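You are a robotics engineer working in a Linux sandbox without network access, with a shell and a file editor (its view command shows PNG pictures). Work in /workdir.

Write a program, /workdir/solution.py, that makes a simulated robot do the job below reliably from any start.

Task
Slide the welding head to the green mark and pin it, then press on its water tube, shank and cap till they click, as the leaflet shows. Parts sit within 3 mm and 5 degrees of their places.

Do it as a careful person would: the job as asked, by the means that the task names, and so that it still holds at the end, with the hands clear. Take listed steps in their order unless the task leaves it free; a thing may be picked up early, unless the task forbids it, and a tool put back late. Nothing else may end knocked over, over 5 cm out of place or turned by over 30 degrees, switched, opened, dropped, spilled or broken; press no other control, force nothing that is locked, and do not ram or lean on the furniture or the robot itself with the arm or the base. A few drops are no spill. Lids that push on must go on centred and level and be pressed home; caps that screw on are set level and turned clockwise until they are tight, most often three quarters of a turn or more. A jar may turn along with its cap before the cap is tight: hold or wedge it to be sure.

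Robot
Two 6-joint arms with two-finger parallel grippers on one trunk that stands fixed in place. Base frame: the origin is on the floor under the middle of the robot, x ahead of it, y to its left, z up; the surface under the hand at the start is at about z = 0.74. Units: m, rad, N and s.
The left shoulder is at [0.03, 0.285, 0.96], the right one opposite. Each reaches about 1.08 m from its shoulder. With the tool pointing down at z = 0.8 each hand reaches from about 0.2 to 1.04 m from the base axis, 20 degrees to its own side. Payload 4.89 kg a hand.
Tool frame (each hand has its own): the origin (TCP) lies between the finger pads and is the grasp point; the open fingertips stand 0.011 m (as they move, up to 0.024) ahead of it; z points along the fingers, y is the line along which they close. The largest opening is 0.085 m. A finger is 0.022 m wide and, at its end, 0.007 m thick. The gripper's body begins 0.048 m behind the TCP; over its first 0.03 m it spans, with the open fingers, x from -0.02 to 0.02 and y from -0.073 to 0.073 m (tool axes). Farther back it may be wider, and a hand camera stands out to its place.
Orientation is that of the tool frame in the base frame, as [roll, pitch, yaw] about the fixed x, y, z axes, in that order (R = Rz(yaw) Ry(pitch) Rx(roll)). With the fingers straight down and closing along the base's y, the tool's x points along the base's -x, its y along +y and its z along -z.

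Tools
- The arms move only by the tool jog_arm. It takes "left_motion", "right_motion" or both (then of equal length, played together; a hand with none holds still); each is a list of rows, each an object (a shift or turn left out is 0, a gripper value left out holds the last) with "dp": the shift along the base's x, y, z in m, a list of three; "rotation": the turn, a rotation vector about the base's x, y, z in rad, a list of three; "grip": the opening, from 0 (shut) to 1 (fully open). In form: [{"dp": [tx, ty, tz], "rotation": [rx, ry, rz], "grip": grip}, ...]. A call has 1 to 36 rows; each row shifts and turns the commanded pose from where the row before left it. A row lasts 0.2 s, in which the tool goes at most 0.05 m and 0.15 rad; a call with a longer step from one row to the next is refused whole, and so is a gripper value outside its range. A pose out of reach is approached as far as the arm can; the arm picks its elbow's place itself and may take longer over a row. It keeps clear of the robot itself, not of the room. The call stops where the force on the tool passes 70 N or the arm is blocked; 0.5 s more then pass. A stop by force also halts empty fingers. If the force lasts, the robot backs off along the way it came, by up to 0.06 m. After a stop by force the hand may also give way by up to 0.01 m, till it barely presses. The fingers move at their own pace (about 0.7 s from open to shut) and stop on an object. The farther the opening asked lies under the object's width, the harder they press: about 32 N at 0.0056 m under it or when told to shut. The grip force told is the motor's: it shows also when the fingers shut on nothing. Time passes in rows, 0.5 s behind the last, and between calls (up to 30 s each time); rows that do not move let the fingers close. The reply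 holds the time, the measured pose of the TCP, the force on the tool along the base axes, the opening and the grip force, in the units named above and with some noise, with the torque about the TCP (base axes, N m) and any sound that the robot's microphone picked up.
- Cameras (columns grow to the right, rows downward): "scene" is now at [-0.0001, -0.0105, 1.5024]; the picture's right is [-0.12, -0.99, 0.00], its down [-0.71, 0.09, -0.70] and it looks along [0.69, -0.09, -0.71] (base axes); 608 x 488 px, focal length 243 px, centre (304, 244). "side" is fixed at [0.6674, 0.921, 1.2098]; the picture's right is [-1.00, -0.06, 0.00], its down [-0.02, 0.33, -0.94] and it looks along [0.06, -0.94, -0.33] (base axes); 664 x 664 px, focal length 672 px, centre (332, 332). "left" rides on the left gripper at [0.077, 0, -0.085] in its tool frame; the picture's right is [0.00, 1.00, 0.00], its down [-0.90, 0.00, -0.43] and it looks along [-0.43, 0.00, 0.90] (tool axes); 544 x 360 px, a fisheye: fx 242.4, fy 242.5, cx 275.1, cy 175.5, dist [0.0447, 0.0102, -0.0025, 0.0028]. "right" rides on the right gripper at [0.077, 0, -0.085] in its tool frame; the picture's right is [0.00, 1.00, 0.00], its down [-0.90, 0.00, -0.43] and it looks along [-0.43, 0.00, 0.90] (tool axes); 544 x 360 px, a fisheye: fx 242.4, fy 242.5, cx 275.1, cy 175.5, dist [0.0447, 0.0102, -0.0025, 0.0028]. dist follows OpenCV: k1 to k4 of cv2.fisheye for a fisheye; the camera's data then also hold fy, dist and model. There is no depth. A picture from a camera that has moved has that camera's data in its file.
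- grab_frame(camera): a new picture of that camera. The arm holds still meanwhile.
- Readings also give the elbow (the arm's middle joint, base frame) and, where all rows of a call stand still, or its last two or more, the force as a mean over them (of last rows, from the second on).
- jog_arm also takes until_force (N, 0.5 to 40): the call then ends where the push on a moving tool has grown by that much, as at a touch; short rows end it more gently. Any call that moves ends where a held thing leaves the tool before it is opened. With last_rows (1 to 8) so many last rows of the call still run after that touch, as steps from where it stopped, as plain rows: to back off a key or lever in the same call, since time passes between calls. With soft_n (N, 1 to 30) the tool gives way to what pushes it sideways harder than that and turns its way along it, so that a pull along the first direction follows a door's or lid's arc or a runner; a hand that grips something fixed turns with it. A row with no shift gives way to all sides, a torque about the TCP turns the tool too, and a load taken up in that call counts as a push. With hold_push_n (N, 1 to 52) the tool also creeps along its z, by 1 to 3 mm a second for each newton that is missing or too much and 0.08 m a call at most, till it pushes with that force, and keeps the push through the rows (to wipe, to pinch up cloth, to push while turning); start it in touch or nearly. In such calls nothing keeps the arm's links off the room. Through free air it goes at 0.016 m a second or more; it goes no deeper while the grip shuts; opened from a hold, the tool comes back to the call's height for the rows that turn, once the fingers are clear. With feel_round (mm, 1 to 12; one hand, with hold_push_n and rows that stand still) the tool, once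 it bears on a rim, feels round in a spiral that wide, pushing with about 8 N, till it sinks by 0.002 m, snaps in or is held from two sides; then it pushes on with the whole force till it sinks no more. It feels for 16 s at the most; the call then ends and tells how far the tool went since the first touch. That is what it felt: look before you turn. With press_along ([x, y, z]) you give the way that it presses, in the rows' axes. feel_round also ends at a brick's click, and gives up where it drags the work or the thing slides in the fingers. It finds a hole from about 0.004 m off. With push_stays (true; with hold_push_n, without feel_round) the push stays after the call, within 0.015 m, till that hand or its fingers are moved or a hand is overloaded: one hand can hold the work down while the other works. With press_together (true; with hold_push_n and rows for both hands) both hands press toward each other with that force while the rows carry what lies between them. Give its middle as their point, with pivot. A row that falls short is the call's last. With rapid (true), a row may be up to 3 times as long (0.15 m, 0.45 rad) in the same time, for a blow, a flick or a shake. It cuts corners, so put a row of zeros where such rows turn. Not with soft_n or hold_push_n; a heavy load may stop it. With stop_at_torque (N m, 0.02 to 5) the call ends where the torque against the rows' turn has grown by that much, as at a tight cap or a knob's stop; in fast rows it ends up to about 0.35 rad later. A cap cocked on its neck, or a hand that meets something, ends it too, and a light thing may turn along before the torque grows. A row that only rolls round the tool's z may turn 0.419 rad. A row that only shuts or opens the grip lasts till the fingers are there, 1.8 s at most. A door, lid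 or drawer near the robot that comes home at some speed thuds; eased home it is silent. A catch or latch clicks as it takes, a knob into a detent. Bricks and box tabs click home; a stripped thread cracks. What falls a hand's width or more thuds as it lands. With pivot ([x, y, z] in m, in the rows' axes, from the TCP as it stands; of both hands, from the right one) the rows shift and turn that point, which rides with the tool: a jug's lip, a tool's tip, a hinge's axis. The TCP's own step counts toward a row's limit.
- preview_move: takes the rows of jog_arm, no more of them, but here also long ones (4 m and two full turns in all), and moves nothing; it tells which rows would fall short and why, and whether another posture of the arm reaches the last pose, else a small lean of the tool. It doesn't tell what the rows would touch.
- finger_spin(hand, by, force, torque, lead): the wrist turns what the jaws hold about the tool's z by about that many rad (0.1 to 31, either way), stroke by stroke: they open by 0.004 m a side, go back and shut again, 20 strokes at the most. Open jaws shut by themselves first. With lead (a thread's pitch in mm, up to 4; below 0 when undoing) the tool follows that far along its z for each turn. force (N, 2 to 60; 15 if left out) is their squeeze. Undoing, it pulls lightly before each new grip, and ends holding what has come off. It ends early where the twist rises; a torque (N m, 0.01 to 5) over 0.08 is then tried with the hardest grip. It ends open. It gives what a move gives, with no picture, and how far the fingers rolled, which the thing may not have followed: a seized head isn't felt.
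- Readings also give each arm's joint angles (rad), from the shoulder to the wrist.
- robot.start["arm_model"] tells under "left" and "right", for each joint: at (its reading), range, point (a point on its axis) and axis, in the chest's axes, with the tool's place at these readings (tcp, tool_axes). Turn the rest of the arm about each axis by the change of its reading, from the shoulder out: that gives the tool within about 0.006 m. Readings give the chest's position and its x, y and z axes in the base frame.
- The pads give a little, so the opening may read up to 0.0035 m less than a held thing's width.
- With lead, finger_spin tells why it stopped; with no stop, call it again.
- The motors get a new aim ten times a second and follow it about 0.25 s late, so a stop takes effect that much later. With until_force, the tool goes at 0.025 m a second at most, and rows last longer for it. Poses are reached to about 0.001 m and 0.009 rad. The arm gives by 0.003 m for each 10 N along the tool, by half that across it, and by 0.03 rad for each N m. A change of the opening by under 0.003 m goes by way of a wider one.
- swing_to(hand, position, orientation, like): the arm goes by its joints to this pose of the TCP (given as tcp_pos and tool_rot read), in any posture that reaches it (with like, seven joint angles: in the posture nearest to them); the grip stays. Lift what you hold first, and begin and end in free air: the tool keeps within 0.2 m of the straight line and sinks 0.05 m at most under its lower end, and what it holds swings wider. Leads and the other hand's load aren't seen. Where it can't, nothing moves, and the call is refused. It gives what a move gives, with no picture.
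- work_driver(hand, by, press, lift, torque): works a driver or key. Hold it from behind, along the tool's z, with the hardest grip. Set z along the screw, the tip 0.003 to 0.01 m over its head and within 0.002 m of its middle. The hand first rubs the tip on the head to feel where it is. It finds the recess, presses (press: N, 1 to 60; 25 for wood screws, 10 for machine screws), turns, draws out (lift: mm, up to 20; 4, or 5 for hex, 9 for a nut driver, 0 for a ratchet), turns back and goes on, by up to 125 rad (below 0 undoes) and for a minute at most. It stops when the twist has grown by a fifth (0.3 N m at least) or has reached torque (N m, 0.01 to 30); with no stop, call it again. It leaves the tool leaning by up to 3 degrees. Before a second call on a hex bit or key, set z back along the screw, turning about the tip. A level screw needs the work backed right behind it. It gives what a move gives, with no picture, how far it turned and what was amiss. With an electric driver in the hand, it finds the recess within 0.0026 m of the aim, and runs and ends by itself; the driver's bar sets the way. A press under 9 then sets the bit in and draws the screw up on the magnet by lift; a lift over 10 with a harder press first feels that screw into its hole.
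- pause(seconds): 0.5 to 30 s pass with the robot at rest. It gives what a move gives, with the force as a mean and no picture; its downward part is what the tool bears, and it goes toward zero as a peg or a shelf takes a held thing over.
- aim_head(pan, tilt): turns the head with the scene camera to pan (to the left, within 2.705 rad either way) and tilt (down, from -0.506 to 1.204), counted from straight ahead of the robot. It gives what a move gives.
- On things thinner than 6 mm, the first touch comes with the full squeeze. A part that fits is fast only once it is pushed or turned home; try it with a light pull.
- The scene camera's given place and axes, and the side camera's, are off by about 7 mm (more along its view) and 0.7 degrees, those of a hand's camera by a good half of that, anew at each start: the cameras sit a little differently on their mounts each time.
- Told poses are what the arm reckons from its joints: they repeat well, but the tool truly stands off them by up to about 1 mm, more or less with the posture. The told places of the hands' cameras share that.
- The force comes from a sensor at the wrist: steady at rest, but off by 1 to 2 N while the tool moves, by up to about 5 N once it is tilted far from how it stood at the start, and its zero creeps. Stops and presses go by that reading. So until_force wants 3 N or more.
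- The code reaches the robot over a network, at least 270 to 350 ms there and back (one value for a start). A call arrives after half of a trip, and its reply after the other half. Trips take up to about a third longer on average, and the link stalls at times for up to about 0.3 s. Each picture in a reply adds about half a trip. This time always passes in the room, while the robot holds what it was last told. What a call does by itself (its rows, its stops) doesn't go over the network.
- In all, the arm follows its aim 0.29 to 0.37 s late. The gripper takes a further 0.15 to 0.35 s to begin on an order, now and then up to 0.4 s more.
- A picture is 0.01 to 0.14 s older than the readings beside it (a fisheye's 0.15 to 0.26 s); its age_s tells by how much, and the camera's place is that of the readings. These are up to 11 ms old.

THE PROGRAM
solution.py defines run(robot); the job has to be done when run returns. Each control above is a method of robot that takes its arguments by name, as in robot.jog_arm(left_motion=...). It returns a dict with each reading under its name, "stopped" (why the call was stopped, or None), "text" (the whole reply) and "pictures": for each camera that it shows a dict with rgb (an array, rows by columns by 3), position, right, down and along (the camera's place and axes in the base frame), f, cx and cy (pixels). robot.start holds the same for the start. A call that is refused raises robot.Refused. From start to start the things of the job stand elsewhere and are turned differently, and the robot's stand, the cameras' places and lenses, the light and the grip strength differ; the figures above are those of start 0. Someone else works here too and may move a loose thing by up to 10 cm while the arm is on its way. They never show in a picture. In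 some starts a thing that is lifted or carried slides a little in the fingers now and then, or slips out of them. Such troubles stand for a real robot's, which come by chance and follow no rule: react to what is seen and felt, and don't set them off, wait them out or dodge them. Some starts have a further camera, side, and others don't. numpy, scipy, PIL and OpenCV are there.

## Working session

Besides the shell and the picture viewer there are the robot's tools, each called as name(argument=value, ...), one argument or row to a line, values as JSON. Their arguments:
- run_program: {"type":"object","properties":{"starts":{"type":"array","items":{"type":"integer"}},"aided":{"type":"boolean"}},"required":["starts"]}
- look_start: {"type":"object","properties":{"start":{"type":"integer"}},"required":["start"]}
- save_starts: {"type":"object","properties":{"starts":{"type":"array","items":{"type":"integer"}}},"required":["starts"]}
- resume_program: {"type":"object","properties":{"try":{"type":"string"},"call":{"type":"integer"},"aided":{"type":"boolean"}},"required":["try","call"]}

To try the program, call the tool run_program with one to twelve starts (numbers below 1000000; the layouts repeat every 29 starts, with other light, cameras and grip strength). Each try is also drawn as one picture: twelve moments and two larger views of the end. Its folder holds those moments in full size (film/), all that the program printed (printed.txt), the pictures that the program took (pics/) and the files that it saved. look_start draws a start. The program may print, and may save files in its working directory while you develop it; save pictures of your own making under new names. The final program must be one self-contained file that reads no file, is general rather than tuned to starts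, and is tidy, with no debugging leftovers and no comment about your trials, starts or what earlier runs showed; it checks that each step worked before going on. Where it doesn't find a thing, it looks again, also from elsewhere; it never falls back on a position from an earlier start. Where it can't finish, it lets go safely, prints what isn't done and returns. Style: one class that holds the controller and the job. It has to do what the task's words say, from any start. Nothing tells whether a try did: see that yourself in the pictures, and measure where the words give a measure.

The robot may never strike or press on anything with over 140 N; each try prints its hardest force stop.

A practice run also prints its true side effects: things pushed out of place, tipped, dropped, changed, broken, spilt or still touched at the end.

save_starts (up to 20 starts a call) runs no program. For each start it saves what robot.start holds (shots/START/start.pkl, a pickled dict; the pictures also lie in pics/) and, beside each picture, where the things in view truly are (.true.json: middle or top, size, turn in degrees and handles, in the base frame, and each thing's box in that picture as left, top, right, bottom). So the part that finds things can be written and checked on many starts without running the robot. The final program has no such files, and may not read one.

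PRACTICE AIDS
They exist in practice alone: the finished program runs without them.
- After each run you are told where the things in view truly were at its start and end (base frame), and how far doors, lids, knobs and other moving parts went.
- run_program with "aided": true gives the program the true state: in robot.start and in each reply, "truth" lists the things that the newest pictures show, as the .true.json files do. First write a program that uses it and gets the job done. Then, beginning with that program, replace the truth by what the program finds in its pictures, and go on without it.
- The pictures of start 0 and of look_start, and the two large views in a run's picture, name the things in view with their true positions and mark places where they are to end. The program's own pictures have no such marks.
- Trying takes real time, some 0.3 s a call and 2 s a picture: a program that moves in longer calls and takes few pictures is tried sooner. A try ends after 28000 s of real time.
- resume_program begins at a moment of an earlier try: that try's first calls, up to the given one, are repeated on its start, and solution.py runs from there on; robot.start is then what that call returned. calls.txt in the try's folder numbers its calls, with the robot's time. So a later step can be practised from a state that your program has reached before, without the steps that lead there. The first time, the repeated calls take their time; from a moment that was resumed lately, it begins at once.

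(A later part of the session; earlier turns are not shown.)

```bash
cd /workdir; ls; ls dev runs; wc -l dev/job.py; cat dev/job.py
```

```text
dev
pics
runs
shots
solution.py
start0
v
dev:
base.py
cal005.npy
cam.py
e1.py
e2.py
e3.py
e4.py
e5.py
e6.py
e7.py
e8.py
g1.py
g2.py
g3.py
g4.py
g5.py
g6.py
job.py
mont.py
t1.py

runs:
003_start17
004_start28
005_start28
006_start28
007_start28
008_start28
009_start28
010_start28
011_start28
863 dev/job.py
"""Lines up the welding head, pins it, and fits its water tube, shank and cap.

The right hand looks and fits the parts; the left hand slides the head. Tables of sizes are in mm, all else is in m.
The slide's frame has its origin on the bench under the tip line, x toward the post and y toward the knob.
A pose of a hand is (x, y, z, heading, lean): the fingers close level and lean forward along the heading.
A pose of a part is (foot, axis): the middle of its lower end and the direction to its upper end.
"""
from itertools import product
from types import SimpleNamespace

import cv2
import numpy as np
from scipy.optimize import least_squares
from scipy.spatial.transform import Rotation

MM = 0.001
DEG = np.pi / 180
UP = np.array([0.0, 0.0, 1.0])


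class WeldingHeadJob:
    BENCH_Z = 0.74
    BENCH_COLOUR = np.array([124.0, 150.0, 128.0])
    CLUTTER = 0.108
    FULL_OPENING = 0.085

    # outline: (height, radius, colour from there up); grip: lowest height that a finger may touch;
    # seat: where the foot ends, from the socket's axis; entry: height of the foot where it first meets its mate.
    PARTS = {
        "pin": SimpleNamespace(
            outline=[(0, 0, "steel"), (0, 3, "steel"), (2, 5, "steel"), (29, 5, "red"), (29, 11.5, "red"),
                     (48, 11.5, "red"), (51, 8.5, "red"), (51, 0, None)],
            colour="red", width=23, middle=39, grip=32, seat=(-22.3, -45, 10.5), entry=39.5, press=6, clicks=False),
        "tube": SimpleNamespace(
            outline=[(0, 0, "brass"), (0, 2, "brass"), (1, 3, "brass"), (67, 3, "brass"), (68, 2, "brass"),
                     (68, 0, None)],
            colour="brass", width=6, middle=34, grip=34, seat=(0, 0, 60), entry=81, press=7, clicks=True),
        "shank": SimpleNamespace(
            outline=[(0, 0, "copper"), (0, 8.3, "copper"), (1, 9.3, "copper"), (19, 9.3, "hex"), (19, 14.8, "hex"),
                     (29, 14.8, "hex"), (29, 12.2, "copper"), (64, 12.2, "copper"), (87, 7.8, "copper"),
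                     (87, 5.8, "copper"), (96, 5.5, "copper"), (97, 4.5, "copper"), (97, 0, None)],
            colour="copper", width=24.5, middle=45, grip=35, seat=(0, 0, 62), entry=128, press=12, clicks=True),
        "cap": SimpleNamespace(
            outline=[(0, 0, "copper"), (0, 7.8, "copper"), (12, 7.9, "copper"), (15, 7.3, "copper"),
                     (17.5, 5.8, "copper"), (19.2, 3.9, "copper"), (20, 2.2, "copper"), (20, 0, None)],
            colour="copper", width=16, middle=9, grip=1.5, seat=(0, 0, 149), entry=159, press=12, clicks=True),
    }

    # name: (x range, y range, z range, round, rides on the carriage)
    SOLIDS = {
        "plate": ((-67, 67), (-128, 267), (0, 8), False, False),
        "rail": ((-38, 38), (-108, 248), (0, 22), False, False),
        "right stop": ((-38, 38), (-109, -99), (0, 35), False, False),
        "left stop": ((-38, 38), (238, 248), (0, 35), False, False),
        "post": ((48, 66), (-15, 15), (0, 178), False, False),
        "pointer": ((18, 48), (-5, 5), (155, 165), False, False),
        "carriage": ((-46, 46), (-60, 160), (0, 39.5), False, True),
        "socket": ((-22, 22), (-22, 22), (39, 81), True, True),
        "arm": ((-13, 13), (15, 62), (50, 76), False, True),
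        "hoses": ((-36, 36), (32, 95), (39, 68), False, True),
        "clamp": ((-26, 26), (61, 92), (39, 85), False, True),
        "housing": ((-38, 38), (92, 160), (39, 108), False, True),
        "knob": ((-13, 13), (112, 138), (108, 142), True, True),
    }
    # (x, y, z, radius, rides on the carriage)
    SCREWS = np.array([(-58, 257.5, 8.5, 4.7, 0), (-58, -118, 8.5, 4.7, 0), (58, 257.5, 8.5, 4.7, 0),
                       (58, -118, 8.5, 4.7, 0), (16, 76.5, 84.7, 4.8, 1), (-16, 76.5, 84.7, 4.8, 1)])
    MARK = np.array([-58.0, 0.0, 8.5])
    HOLDER = np.array([70.0, 28.0, 25.0])
    HOLDER_FLOOR = 6
    LEAFLET_WIDTH, LEAFLET_LENGTH, LEAFLET_LEAN = 420, 305, 30 * DEG

    def __init__(self, robot):
        self.robot = robot
        self.state = robot.start
        self.sounds = []
        self.mount = np.zeros(6)
        self.slide = None
        self.offset = 0.05
        self.holder = None
        self.leaflet = None
        self.loose = {}
        self.fitted = []
        self.held = None
        self.done = []
        picture = robot.start["pictures"]["right"]
        tcp, axes = self.tool("right")
        self.camera_place = (np.array(picture["position"]) - tcp) @ axes
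        self.camera_along = np.array(picture["along"]) @ axes
        self.arm = self.measure_arm(robot.start)

    # ---------------------------------------------------------------- geometry

    @staticmethod
    def unit(vector):
        return vector / np.maximum(np.linalg.norm(vector, axis=-1, keepdims=True), 1e-12)

    @staticmethod
    def wrap(angle):
        return (angle + np.pi) % (2 * np.pi) - np.pi

    @staticmethod
    def grid(*axes):
        return np.array(list(product(*axes)), float)

    @staticmethod
    def turn(heading):
        c, s = np.cos(heading), np.sin(heading)
        return np.array([[c, -s, 0], [s, c, 0], [0, 0, 1]])

    @classmethod
    def attitude(cls, heading, lean):
        c, s = np.cos(lean), np.sin(lean)
        return cls.turn(heading) @ np.array([[-c, 0, s], [0, 1, 0], [-s, 0, -c]])

    @classmethod
    def direction(cls, heading, tilt):
        return np.array([np.sin(tilt) * np.cos(heading), np.sin(tilt) * np.sin(heading), np.cos(tilt)])

    @classmethod
    def frame_along(cls, axis):
        side = cls.unit(np.cross(axis, [1.0, 0, 0] if abs(axis[2]) > 0.7 else UP))
        return np.column_stack([side, np.cross(axis, side), axis])

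    def place(self, frame, points_mm):
        """Points given in mm in a frame (x, y, z, heading), in the base frame."""
        return frame[:3] + np.asarray(points_mm, float) * MM @ self.turn(frame[3]).T

    def on_head(self, point_mm):
        return self.place(self.slide, np.add(point_mm, [0, self.offset / MM, 0]))

    @property
    def bench(self):
        return self.BENCH_Z if self.slide is None else self.slide[2]

    # ---------------------------------------------------------------- robot

    def call(self, control, **arguments):
        reply = getattr(self.robot, control)(**arguments)
        self.state = {**self.state, **reply}
        for line in reply["text"].splitlines():
            if line.startswith("heard:"):
                self.sounds += [word for word in ("snap", "pop") if word in line]
        return reply

    def jog(self, hand, rows, **options):
        return self.call("jog_arm", **{hand + "_motion": rows}, **options)["stopped"]

    def tool(self, hand):
        return (np.array(self.state[hand + "_tcp_pos"], float),
                Rotation.from_euler("xyz", self.state[hand + "_tool_rot"]).as_matrix())

    def pose(self, hand="right"):
        tcp, axes = self.tool(hand)
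        ahead = self.bearing(tcp) if hand == "right" else 0.0
        heading = ahead + self.wrap(np.arctan2(-axes[0, 1], axes[1, 1]) - ahead)
        return np.array([*tcp, heading, np.arctan2(axes[:, 2] @ self.turn(heading)[:, 0], -axes[2, 2])])

    def opening(self, hand="right"):
        return self.state[hand + "_grip_width"]

    def set_opening(self, opening, hand="right"):
        self.jog(hand, [{"grip": float(np.clip(opening / self.FULL_OPENING, 0, 1))}])

    def rows(self, hand, waypoints, step, eased=True):
        """Rows that lead from the hand's measured pose through the waypoints."""
        tcp, axes = self.tool(hand)
        start, rows = self.pose(hand), []
        for goal in waypoints:
            change = goal - start
            count = max(np.linalg.norm(change[:3]) / step, np.hypot(*change[3:]) / 0.14, 1e-3)
            weights = np.ones(int(np.ceil(count)))
            if eased and count > 1.5:
                weights = np.r_[0.5, weights[1:], 0.5]
            for share in np.cumsum(weights) / weights.sum():
                pose = start + share * change
                new_axes = self.attitude(*pose[3:])
                rows.append({"dp": (pose[:3] - tcp).tolist(),
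                             "rotation": Rotation.from_matrix(new_axes @ axes.T).as_rotvec().tolist()})
                tcp, axes = pose[:3], new_axes
            start = goal
        return rows

    def move(self, *waypoints, hand="right", step=0.04, opening=None, **options):
        """Moves in straight lines; returns why it was stopped, or None."""
        rows = self.rows(hand, waypoints, step, eased="until_force" not in options)
        if opening is not None:
            rows[0]["grip"] = float(np.clip(opening / self.FULL_OPENING, 0, 1))
        for first in range(0, len(rows), 36):
            stopped = self.jog(hand, rows[first:first + 36], **options)
            if stopped:
                return stopped
        return None

    def settle(self, goal, hand="right", within=0.0004):
        for _ in range(3):
            if np.linalg.norm(self.pose(hand)[:3] - goal[:3]) < within:
                break
            self.move(goal, hand=hand, step=0.004)

    @staticmethod
    def raised(pose, height):
        return pose + [0, 0, height, 0, 0]

    # ---------------------------------------------------------------- reach and clearance

    def measure_arm(self, start):
        model = start["arm_model"]["right"]
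        point, axis = np.array(model["point"]), np.array(model["axis"])
        side = axis[1]
        flat = point - np.outer(point @ side, side)
        along = np.array(model["tool_axes"])[2]
        return SimpleNamespace(
            base=point[0] + start["chest position"], upper=np.linalg.norm(flat[3] - flat[1]),
            fore=np.linalg.norm(flat[4] - flat[3]), sideways=(point[5] - point[0]) @ side,
            wrist=abs((point[6] - point[5]) @ axis[5]), hand=(model["tcp"] - point[5]) @ along)

    def bearing(self, point):
        return np.arctan2(point[1] - self.arm.base[1], point[0] - self.arm.base[0])

    def arm_spheres(self, pose):
        """Spheres (x, y, z, radius) round the right wrist and forearm, or None where the pose is out of reach."""
        arm = self.arm
        along = self.attitude(*pose[3:])[:, 2]
        wrist = pose[:3] - arm.hand * along
        radius = np.linalg.norm((wrist - arm.base)[:2])
        if radius < 0.3:
            return None
        swing = self.bearing(wrist) - np.arcsin(arm.sideways / radius)
        ahead, side = self.turn(swing).T[:2]
        knuckle = wrist - arm.wrist * self.unit(np.cross(along, side))
        end = knuckle - arm.sideways * side
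        span = np.linalg.norm(end - arm.base)
        if not 0.25 < span < arm.upper + arm.fore - 0.008 or abs(pose[3] - swing) > 152 * DEG:
            return None
        line = (end - arm.base) / span
        foot = (arm.upper ** 2 - arm.fore ** 2 + span ** 2) / (2 * span)
        elbow = arm.base + foot * line + np.sqrt(arm.upper ** 2 - foot ** 2) * np.cross(line, side)
        centres = [wrist, wrist + 0.05 * along, knuckle, (wrist + knuckle) / 2, (knuckle + end) / 2]
        centres += list(np.linspace(end, elbow, 6))
        return np.column_stack([centres, np.full(len(centres), 0.055)])

    @staticmethod
    def tip_reach(opening):
        """How far the fingertips stand ahead of the TCP."""
        return (np.sqrt(57.15 ** 2 - (opening / MM / 2 - 6.2) ** 2) - 33.1) * MM

    def hand_spheres(self, opening):
        """Spheres (x, y, z, radius) that fill the gripper, in the tool frame."""
        gap, tip = opening / MM / 2, self.tip_reach(opening) / MM
        spheres = []
        for side in (-1, 1):
            spheres += [(x, side * (gap + 3.5), tip - back, 3.5)
                        for x in (-8, -2.7, 2.7, 8) for back in np.linspace(3, 35, 7)]
            spheres += [(x, side * (gap + 9), tip - back, 4.5) for x in (-4, 4) for back in np.linspace(11, 35, 5)]
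            for share in np.linspace(0, 1, 6):
                inner = (1 - share) * np.array([gap + 7, tip - 44]) + share * np.array([13, -85])
                outer = (1 - share) * np.array([gap + 27, tip - 50]) + share * np.array([62, tip - 99])
                spheres += [(x, side * inner[0], inner[1], 7.5) for x in (-12, 0, 12)]
                spheres += [(x, side * outer[0], outer[1], 8) for x in (-7, 7)]
            spheres += [(0, side * (gap + 17), tip - 47, 9), (0, side * 10, -61, 13), (0, side * 26, -82, 16)]
        spheres += [(0, 0, z, 39) for z in (-125, -150, -175)] + [(x, 0, -108, 16) for x in (-24, 24)]
        spheres += [(-43, y, z, 15) for y in (-8, 8) for z in (-92, -113)]
        camera = self.camera_place / MM - 13 * self.camera_along
        spheres += [(*camera, 25), (*(camera + [40, 0, -125]) / 2, 10)]
        return np.array(spheres) * MM

    def part_spheres(self, name, foot, axis):
        outline = np.array([row[:2] for row in self.PARTS[name].outline], float) * MM
        heights = np.linspace(0.003, outline[-1, 0] - 0.003, 12)
        radii = np.minimum(np.interp(heights, *outline[1:-1].T), np.minimum(heights, heights[::-1]))
        return np.column_stack([foot + np.outer(heights, axis), radii])

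    def slide_solids(self, names=None):
        """Solids as (centre, axes, half sizes, round)."""
        solids = []
        for name in names or self.SOLIDS:
            *ranges, is_round, rides = self.SOLIDS[name]
            centre = np.mean(ranges, axis=1) + [0, rides * self.offset / MM, 0]
            solids.append((self.place(self.slide, centre), self.turn(self.slide[3]),
                           np.ptp(ranges, axis=1) / 2 * MM, is_round))
        return solids

    def part_solids(self, name, foot, axis):
        outline = self.PARTS[name].outline
        return [(foot + axis * (low + high) / 2 * MM, self.frame_along(axis),
                 np.array([max(lower, upper)] * 2 + [(high - low) / 2]) * MM, True)
                for (low, lower, _), (high, upper, _) in zip(outline, outline[1:]) if high > low]

    def fitted_solids(self):
        return [solid for name in self.fitted for solid in self.part_solids(name, self.seat(name), UP)]

    def fixed_solids(self):
        solids = [] if self.slide is None else self.slide_solids() + self.fitted_solids()
        if self.holder is not None:
            half = self.HOLDER * [1, 1, 0.5]
            solids.append((self.place(self.holder, [0, 0, half[2]]), self.turn(self.holder[3]), half * MM, False))
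        if self.leaflet is not None:
            axes = self.turn(self.leaflet[3]) @ Rotation.from_rotvec([0, self.LEAFLET_LEAN, 0]).as_matrix()
            half = np.array([60, self.LEAFLET_WIDTH / 2, self.LEAFLET_LENGTH / 2]) * MM
            solids.append((self.leaflet[:3] + axes @ (half * [1, 0, 1]), axes, half, False))
< truncated lines 343-667 >
...   weights = self.sample(view.maps["mark"] * view.free, pixels)
            if weights.sum() > 120:
                found.append(weights @ patch[:, 1] / weights.sum() * MM)
        return np.median(found) if found else None

    def spot_holder(self, views, guess, shift):
        length, width, height = self.HOLDER
        top = np.vstack([self.grid(np.linspace(4 - length, length - 4, 9), [4 - width, width - 4], [height]),
                         self.grid([4 - length, length - 4], [-10, 10], [height])])
        around = np.vstack([self.grid(np.linspace(-length, length, 7), [-width - 6, width + 6], [height]),
                            self.grid([-length - 6, length + 6], [-20, 0, 20], [height])])
        beyond = around * [1.12, 1.35, 0.4]
        groups = [(top, "grey"), (top, "grey"), (around, "bench"), (beyond, "bench")]
        return self.best_frame(views, groups, np.r_[guess[:2], self.bench, 0], shift, 80 * DEG, (int(shift / 0.012), 4))

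    def spot_leaflet(self, views):
        half = self.LEAFLET_WIDTH / 2
        rise = np.array([np.sin(self.LEAFLET_LEAN), 0, np.cos(self.LEAFLET_LEAN)])

        def face(across, up):
            return np.array([rise * h + [0, y, 0] for y in across for h in up])

        across = np.linspace(10 - half, half - 10, 12)
        groups = [(face(across, [7]), "pale"), (face([7 - half, half - 7], range(10, 130, 20)), "pale"),
                  (face(across[1:-1], [50, 110]), "pale"), (face(across, [-12]), "bench"),
                  (face([-half - 14, half + 14], range(0, 100, 20)), "bench")]
        guess = np.r_[self.place(self.slide, [220, 200, 0]), self.slide[3]]
        return self.best_frame(views, groups, guess, 0.18, 30 * DEG, (12, 6))

    # ---------------------------------------------------------------- parts in pictures

    def limb(self, name, foot, axis, eye, spacing=2.0):
        """The part's outline as seen from the eye: points, outward normals and their colours."""
        outline = self.PARTS[name].outline
        height, radius = np.array([row[:2] for row in outline], float).T * MM
        level = (eye - foot) @ axis
        toward = eye - foot - level * axis
        distance = np.linalg.norm(toward) + 1e-9
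        basis = np.array([toward / distance, np.cross(axis, toward / distance), axis])
        local_eye = np.array([distance, 0, level])
        outward, upward = self.unit(np.column_stack([np.diff(height), -np.diff(radius)])).T
        points, normals, colours = [], [], []
        for k in range(len(outline) - 1):
            cos = (outward[k] * radius[k] - upward[k] * (level - height[k])) / (outward[k] * distance + 1e-12)
            if abs(cos) < 1:
                count = max(1, int((height[k + 1] - height[k]) / (spacing * MM)))
                for share, sin in product((np.arange(count) + 0.5) / count, np.sqrt(1 - cos ** 2) * np.array([-1, 1])):
                    r, h = (values[k] + share * (values[k + 1] - values[k]) for values in (radius, height))
                    points.append((r * cos, r * sin, h))
                    normals.append((outward[k] * cos, outward[k] * sin, upward[k]))
                    colours.append(outline[k][2])
            if k > 0 and outward[k - 1] * upward[k] > upward[k - 1] * outward[k]:
                count = max(8, int(2 * np.pi * radius[k] / (spacing * MM)))
                angles = (np.arange(count) + 0.5) * 2 * np.pi / count
                radial = np.column_stack([np.cos(angles), np.sin(angles), 0 * angles])
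                ring = radial * radius[k] + UP * height[k]
                faces = [radial * outward[j] + UP * upward[j] for j in (k - 1, k)]
                lower, upper = ((face * (local_eye - ring)).sum(axis=1) for face in faces)
                rim = lower * upper < 0
                points += list(ring[rim])
                normals += list(self.unit(faces[0] * np.abs(upper)[:, None] + faces[1] * np.abs(lower)[:, None])[rim])
                colours += [outline[k][2]] * rim.sum()
        points, normals = np.array(points), np.array(normals)
        beside = points + 0.8 * MM * normals
        ray = beside[:, None] + self.unit(local_eye - beside)[:, None] * np.arange(-0.08, 0.08, 0.002)[:, None]
        solid = np.interp(ray[..., 2], height[1:-1], radius[1:-1], left=-1, right=-1)
        bare = ~(np.hypot(ray[..., 0], ray[..., 1]) < solid).any(axis=1)
        return foot + points[bare] @ basis, normals[bare] @ basis, np.array(colours)[bare]

    def colour_at(self, view, colours, pixels):
        values = np.zeros(pixels.shape[:-1], np.float32)
        for colour in set(colours):
            values[colours == colour] = self.sample(view.maps[colour], pixels[colours == colour])
        return values

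    def open_to_view(self, view):
        """Where a loose part can be told apart: off the gripper and off the slide's own warm colours."""
        mask = view.free.copy()
        corners = self.grid([-1, 0, 1], [-1, 0, 1], np.linspace(-1, 1, 5))
        for centre, axes, half, is_round in self.slide_solids(["post", "socket", "arm", "hoses", "housing"]) \
                + self.fitted_solids():
            local = corners.copy()
            if is_round:
                local[:, :2] = 1.08 * self.unit(local[:, :2])
            pixels = self.project(view, centre + (local * (half + 1.5 * MM)) @ axes.T)
            cv2.fillConvexPoly(mask, cv2.convexHull(np.round(pixels).astype(np.int32)), 0)
        return mask

    def likeness(self, name, foot, axis, views, masks, shifts=np.zeros((1, 3))):
        """For each shift of the pose, how well the part's outline parts its colour from the rest, from 0 to 1."""
        hits, seen, most = 0, 0, 0
        for view, mask in zip(views, masks):
            if np.abs(self.project(view, foot) - view.centre).max() > 330:
                continue
            points, normals, colours = self.limb(name, foot, axis, view.eye, 3.0)
            shown = self.above_holder(points, foot, axis)
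            points, normals, colours = points[shown, None] + shifts, normals[shown, None], colours[shown]
            gap = min(1.8 * np.linalg.norm(foot - view.eye) / view.focal[0], 2.5 * MM)
            inner, outer = (self.project(view, points + side * gap * normals) for side in (-1, 1.3))
            weight = self.sample(mask, inner) * self.sample(mask, outer) * np.where(colours == "steel", 0.4, 1)[:, None]
            contrast = self.colour_at(view, colours, inner) - self.colour_at(view, colours, outer)
            whole = np.where(colours == "steel", 0.4, 1).sum() + 1e-6
            hits, seen = hits + (weight * contrast).sum(axis=0) / whole, seen + weight.sum(axis=0) / whole
            most = np.maximum(most, weight.sum(axis=0) / whole)
        return np.zeros(len(shifts)) + hits / np.maximum(seen, 1e-6) * np.minimum(most / 0.75, 1)

    def in_holder(self, foot, axis):
        if self.holder is None or axis[2] < 0.9:
            return False
        local = (foot - self.holder[:3]) @ self.turn(self.holder[3]) / MM
        return abs(local[0]) < self.HOLDER[0] and abs(local[1]) < 16 and local[2] < self.HOLDER[2] - 5

    def above_holder(self, points, foot, axis):
        return points[:, 2] > (self.bench + (self.HOLDER[2] + 4) * MM if self.in_holder(foot, axis) else -np.inf)

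    def support(self, point):
        """The height of whatever a part would rest on at this point."""
        tops = [centre[2] + half[2] for centre, axes, half, is_round in self.fixed_solids() if axes[2, 2] > 0.99
                and self.distances(np.r_[point[:2], centre[2]][None], [(centre, axes, half, is_round)])[0] < 0]
        return max([self.bench] + tops)

    def resting_poses(self, name, view, pixel):
        """Ways the part could stand or lie with its coloured middle on the ray through the pixel."""
        part = self.PARTS[name]
        length, middle = part.outline[-1][0] * MM, part.middle * MM
        lying = max(row[1] for row in part.outline) * MM * (0.9 if name == "shank" else 1)
        stances = [(UP, middle)] + [(-UP, length - middle)] * (name in ("pin", "cap"))
        stances += [(self.direction(heading, 90 * DEG), lying) for heading in np.arange(0, 360, 15) * DEG]
        poses, supports = [], {}
        for level in self.bench + np.array([0, 8, 22, 25, 39.5]) * MM:
            for axis, height in stances:
                point = self.on_level(view, pixel, level + height)
                if point is not None:
                    if (level, height) not in supports:
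                        supports[level, height] = [self.support(point + shift) for shift in
                                                   self.grid([-0.006, 0.006], [-0.006, 0.006], [0])]
                    if np.abs(np.array(supports[level, height]) - level).min() < 0.002:
                        poses.append((point - middle * axis, axis))
        floor = self.bench + self.HOLDER_FLOOR * MM
        point = self.on_level(view, pixel, floor + max(middle, (length + 0.019) / 2))
        if point is not None and self.in_holder(np.r_[point[:2], floor], UP):
            poses.append((np.r_[point[:2], floor], UP))
        return poses

    def spot_part(self, name, views, near=None, radius=0.16):
        """The best pose of a loose part in these views: (likeness, foot, axis), or None."""
        part, masks = self.PARTS[name], [self.open_to_view(view) for view in views]
        if name == "cap" and "shank" in self.loose:
            for view, mask in zip(views, masks):
                points, normals, _ = self.limb("shank", *self.loose["shank"], view.eye)
                hull = cv2.convexHull(np.round(self.project(view, points + 1.5 * MM * normals)).astype(np.int32))
                cv2.fillConvexPoly(mask, hull, 0)
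        solids, seeds = self.fixed_solids(), []
        size = part.width * min(part.outline[-1][0], 30) * MM ** 2
        for view, mask in zip(views, masks):
            for pixel in self.blobs(view.maps[part.colour] * mask > 0.4, 6)[:25]:
                point = self.on_level(view, pixel, self.bench + 0.03)
                if point is None or not self.on_bench(point) or np.linalg.norm(point - view.eye) > 0.7:
                    continue
                if near is not None and np.linalg.norm((point - near)[:2]) > radius:
                    continue
                span = int(1.5 * np.sqrt(size) * view.focal[0] / np.linalg.norm(point - view.eye)) + 1
                column, row = np.round(pixel).astype(int)
                patch = view.maps[part.colour][max(row - span, 0):row + span + 1, max(column - span, 0):column + span + 1]
                if patch.sum() > 0.06 * span ** 2 and self.in_sight(view.eye, point + 0.015 * UP, solids):
                    seeds.append((view, mask, pixel))
        reach = np.linspace(-1, 1, 7) * np.clip(part.outline[-1][0] * 0.15, 4, 9) * MM
        found = []
        for view, mask, pixel in seeds:
            shifts = self.grid(reach, reach, [0])
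            for foot, axis in self.resting_poses(name, view, pixel):
                scores = self.likeness(name, foot, axis, [view], [mask], shifts)
                found.append((scores.max() + 0.1 * (axis[2] > 0.9), foot + shifts[scores.argmax()], axis))
        results = []
        for _, foot, axis in sorted(found, key=lambda entry: -entry[0])[:10]:
            shifts = self.grid(reach, reach, [0])
            foot = foot + shifts[self.likeness(name, foot, axis, views, masks, shifts).argmax()]
            foot, axis = self.refine_part(name, foot, axis, views, masks)
            score = self.likeness(name, foot, axis, views, masks)[0]
            results.append((score + 0.05 * (axis[2] > 0.9), foot, axis))
        best = max(results, key=lambda entry: entry[0], default=None)
        return best if best is not None and best[0] > 0.42 else None

    def on_bench(self, point):
        x, y, _ = (point - self.slide[:3]) @ self.turn(self.slide[3])
        return abs(x) < 0.55 and abs(y) < 0.75 and point[0] > 0.2

    def fit_outline(self, name, pose_of, count, views, masks, windows):
        """Fits a pose, a function of count numbers of unit spread, to the part's edges; returns (pose, share found)."""
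        values, share = np.zeros(count + 1), 0.0
        for window in windows:
            foot, axis = pose_of(values)
            marks, total = [], 1e-6
            for view, mask in zip(views, masks):
                points, normals, colours = self.limb(name, foot, axis, view.eye)
                pixels = self.project(view, points)
                across = self.unit(self.project(view, points + 0.5 * MM * normals) - pixels)
                shift, strength = self.edges(view, pixels, across, window,
                                             lambda line: self.colour_at(view, colours, line))
                usable = (colours != "hex") & self.above_holder(points, foot, axis) & (self.sample(mask, pixels) > 0.9)
                good = usable & (strength > 14)
                total += usable.sum()
                weight = np.minimum(strength / 40, 1) * np.where(colours == "steel", 0.5, 1)
                marks.append((view, (points - foot)[good], (pixels + shift[:, None] * across)[good], across[good],
                              weight[good]))

            def misses(trial):
                new_foot, new_axis = pose_of(trial)
                turn = Rotation.from_rotvec(np.cross(axis, new_axis)).as_matrix()
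                return np.concatenate([((self.project(view, new_foot + local @ turn.T) - edge) * across).sum(axis=1)
                                       for view, local, edge, across, _ in marks]) + 0.25 * trial[-1]

            def cost(trial):
                errors = misses(trial) / (0.3 * window)
                return np.r_[errors / (1 + errors ** 2) ** 0.35 * weights * 0.3 * window / 0.6, trial]

            weights = np.concatenate([mark[-1] for mark in marks])
            if len(weights) < 8:
                return pose_of(values), 0.0
            values = least_squares(cost, values, max_nfev=12).x
            share = (np.abs(misses(values)) < 1).sum() / total
        return pose_of(values), share

    def refine_part(self, name, foot, axis, views, masks, windows=(4, 2.5, 1.5), firm=False):
        """Refines the pose of a resting part; with firm, its height and slope are taken as known."""
        middle = self.PARTS[name].middle * MM
        if abs(axis[2]) > 0.9:
            lean = (2.5 if self.in_holder(foot, axis) and not firm else 0.1) * DEG
            pivot, rise, turns = 0.0, 0.3 * MM, np.array([[1.0, 0, 0], [0, 1, 0]]) * lean
        else:
            slope = self.unit(np.cross(UP, axis)) * (0.3 if firm else 6) * DEG
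            pivot, rise, turns = middle, (0.3 if firm else 2) * MM, np.array([UP * 10 * DEG, slope])

        def pose_of(values):
            new_axis = Rotation.from_rotvec(values[3:5] @ turns).apply(axis)
            return foot + pivot * (axis - new_axis) + values[:3] * [5 * MM, 5 * MM, rise], new_axis

        return self.fit_outline(name, pose_of, 5, views, masks, windows)[0]
```

```bash
cd /workdir; cat dev/base.py; cat dev/cam.py; cat dev/t1.py; cat dev/mont.py
```

```text
import numpy as np, cv2, json, pickle
from scipy.spatial.transform import Rotation as Rot

DOWN = np.array([[-1., 0, 0], [0, 1, 0], [0, 0, -1]])
CAM_P = np.array([0.077, 0, -0.085])
CAM_AX = np.array([[0, 1, 0], [-0.903, 0, -0.4295], [-0.4295, 0, 0.903]])

def Rz(a): return Rot.from_rotvec([0, 0, a]).as_matrix()
def Ry(a): return Rot.from_rotvec([0, a, 0]).as_matrix()
def Rx(a): return Rot.from_rotvec([a, 0, 0]).as_matrix()

class Base:
    def __init__(self, robot):
        self.robot = robot
        self.r = robot.start
        self.n = 0
    def pos(self, h): return np.array(self.r[h + '_tcp_pos'], float)
    def rot(self, h): return Rot.from_euler('xyz', self.r[h + '_tool_rot']).as_matrix()
    def force(self, h): return np.array(self.r[h + '_force'], float)
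    def jog(self, h, rows, **kw):
        self.r = self.robot.jog_arm(**{h + '_motion': rows}, **kw)
        return self.r
    def move(self, h, p, R=None, grip=None, step=0.045, **kw):
        p0, R0 = self.pos(h), self.rot(h)
        R = R0 if R is None else R
        dp = np.asarray(p, float) - p0
        rv = Rot.from_matrix(R @ R0.T).as_rotvec()
        n = int(max(1, np.ceil(np.linalg.norm(dp) / step), np.ceil(np.linalg.norm(rv) / 0.14)))
        row = {'dp': (dp / n).tolist(), 'rotation': (rv / n).tolist()}
        if grip is not None: row['grip'] = grip
        while n > 0:
            self.jog(h, [row] * min(n, 36), **kw)
            n -= 36
            if self.r['stopped']: print('stopped', self.r['stopped']); break
        return self.r
    def grip(self, h, g):
        return self.jog(h, [{'grip': g}])
    def snap(self, cam, name=None):
        r = self.robot.grab_frame(camera=cam)
        p = r['pictures'][cam]
        self.n += 1
        pickle.dump({'pic': p, 'r': {k: v for k, v in self.r.items() if k != 'pictures'}}, open('snap_%03d_%s.pkl' % (self.n, name or cam), 'wb'))
        return p
    def cam_to(self, h, target, R, dist):
        along = R @ CAM_AX[2]
        c = np.asarray(target) - along * dist
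        return c - R @ CAM_P
    def truth(self, name):
        for t in self.robot.start['truth']:
            if t['name'] == name: return t
    def say(self, h, tag):
        r = self.r
        extra = [l for l in r['text'].split('\n') if not l.startswith(('left_', 'right_', 'chest', 'head', 'time', 'left joints', 'right joints'))]
        extra = [l.split(';')[0].replace('(right hand)', '').replace('the force on the tool changed by as much as was asked', 'TOUCH') for l in extra]
        print(tag, 't', r['time'], 'pos', r[h + '_tcp_pos'], 'F', r[h + '_force'], 'w', r[h + '_grip_width'], r[h + '_finger_force'], extra)
    def tell(self, name):
        r = self.robot.grab_frame(camera='side')
        for t in r.get('truth', []):
            if t['name'] == name: print('   truth', {k: v for k, v in t.items() if k not in ('size', 'box')})
import numpy as np, cv2, pickle, glob, json
from scipy.spatial.transform import Rotation as Rot
from scipy.optimize import least_squares
from scipy.ndimage import map_coordinates, gaussian_filter
def load(run):
    return [pickle.load(open(f,'rb')) for f in sorted(glob.glob(f'/workdir/runs/{run}*/snap_*.pkl'))]
def loadpng(f):
    p=json.load(open(f[:-4]+'.json')); p={k:(np.array(v) if isinstance(v,list) else v) for k,v in p.items()}
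    p['rgb']=cv2.imread(f)[...,::-1].copy(); return p
def pose(p,cal=None):
    A=np.array([p['right'],p['down'],p['along']],float)
    U,_,Vt=np.linalg.svd(A);A=U@Vt
    c=np.array(p['position'],float)
    if cal is not None:
        c=c+cal[:3]@A; A=Rot.from_rotvec(cal[3:6]).as_matrix()@A
    return c,A
def proj(p,P,cal=None):
    c,A=pose(p,cal); Q=(np.asarray(P,float)-c)@A.T
    r=np.hypot(Q[...,0],Q[...,1])+1e-12
    if 'dist' in p:
        t=np.arctan2(r,Q[...,2]);k=p['dist'];t2=t*t
        s=t*(1+t2*(k[0]+t2*(k[1]+t2*(k[2]+t2*k[3]))))/r
    else: s=1/Q[...,2]
    return np.stack([p['cx']+p['f']*s*Q[...,0],p['cy']+p.get('fy',p['f'])*s*Q[...,1]],-1)
def ray(p,uv,cal=None):
    c,A=pose(p,cal);uv=np.asarray(uv,float)
    x=(uv[...,0]-p['cx'])/p['f'];y=(uv[...,1]-p['cy'])/p.get('fy',p['f'])
    if 'dist' in p:
        d=np.hypot(x,y)+1e-12;t=d.copy();k=p['dist']
        for _ in range(12):
            t2=t*t;t=d/(1+t2*(k[0]+t2*(k[1]+t2*(k[2]+t2*k[3]))))
        D=np.stack([x/d*np.sin(t),y/d*np.sin(t),np.cos(t)],-1)
    else:
        D=np.stack([x,y,np.ones_like(x)],-1);D/=np.linalg.norm(D,axis=-1,keepdims=True)
    return c,D@A
def onz(p,uv,z,cal=None):
    c,D=ray(p,uv,cal);return c+D*((z-c[2])/D[...,2])[...,None]
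def tri(rays):
    M=np.zeros((3,3));b=np.zeros(3)
    for c,d in rays:
        N=np.eye(3)-np.outer(d,d);M+=N;b+=N@c
    return np.linalg.solve(M,b)
import sys,time,pickle,json,numpy as np
from types import SimpleNamespace
from job import *
for s in range(29):
    d=pickle.load(open(f'../shots/{s}/start.pkl','rb'))
    T={t['name']:t for c in d['pictures'] for t in json.load(open(f'../shots/{s}/pics/000_{c}.true.json'))['things']}
    j=WeldingHeadJob(SimpleNamespace(start=d));O=np.array(T['welding head']['handles'][0])-[0,.175,.128]
    if s==0: print(j.arm,j.camera_place,j.camera_along)
    row=[];t=time.time()
    for c in ('scene','left','right'):
        v=j.view(d['pictures'][c],c);sc,f,o=j.spot_slide(v)
        row.append('%s %.2f %s'%(c,sc,'-' if f is None else '%s %4.1f %2.0f'%(((f[:2]-O[:2])*1000).round(0),f[3]/DEG,o*1000)))
    print(s,' | '.join(row),'%.1fs'%(time.time()-t))
import sys
from PIL import Image
def mont(files,out,cols=2,scale=1.0,rot=False,crop=None):
    ims=[Image.open(f).convert('RGB') for f in files]
    if crop: ims=[i.crop(crop) for i in ims]
    if rot: ims=[i.rotate(180) for i in ims]
    ims=[i.resize((int(i.width*scale),int(i.height*scale)),Image.LANCZOS) for i in ims]
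    w=max(i.width for i in ims);h=max(i.height for i in ims)
    W=Image.new('RGB',(w*cols,h*((len(ims)+cols-1)//cols)))
    for k,i in enumerate(ims): W.paste(i,((k%cols)*w,(k//cols)*h))
    W.save(out)
if __name__=='__main__':
    import argparse
    a=argparse.ArgumentParser();a.add_argument('files',nargs='+');a.add_argument('-o',default='v/m.png');a.add_argument('-c',type=int,default=2);a.add_argument('-s',type=float,default=1);a.add_argument('-r',action='store_true');a.add_argument('--crop',default=None)
    a=a.parse_args();mont(a.files,a.o,a.c,a.s,a.r,tuple(map(int,a.crop.split(','))) if a.crop else None)
```

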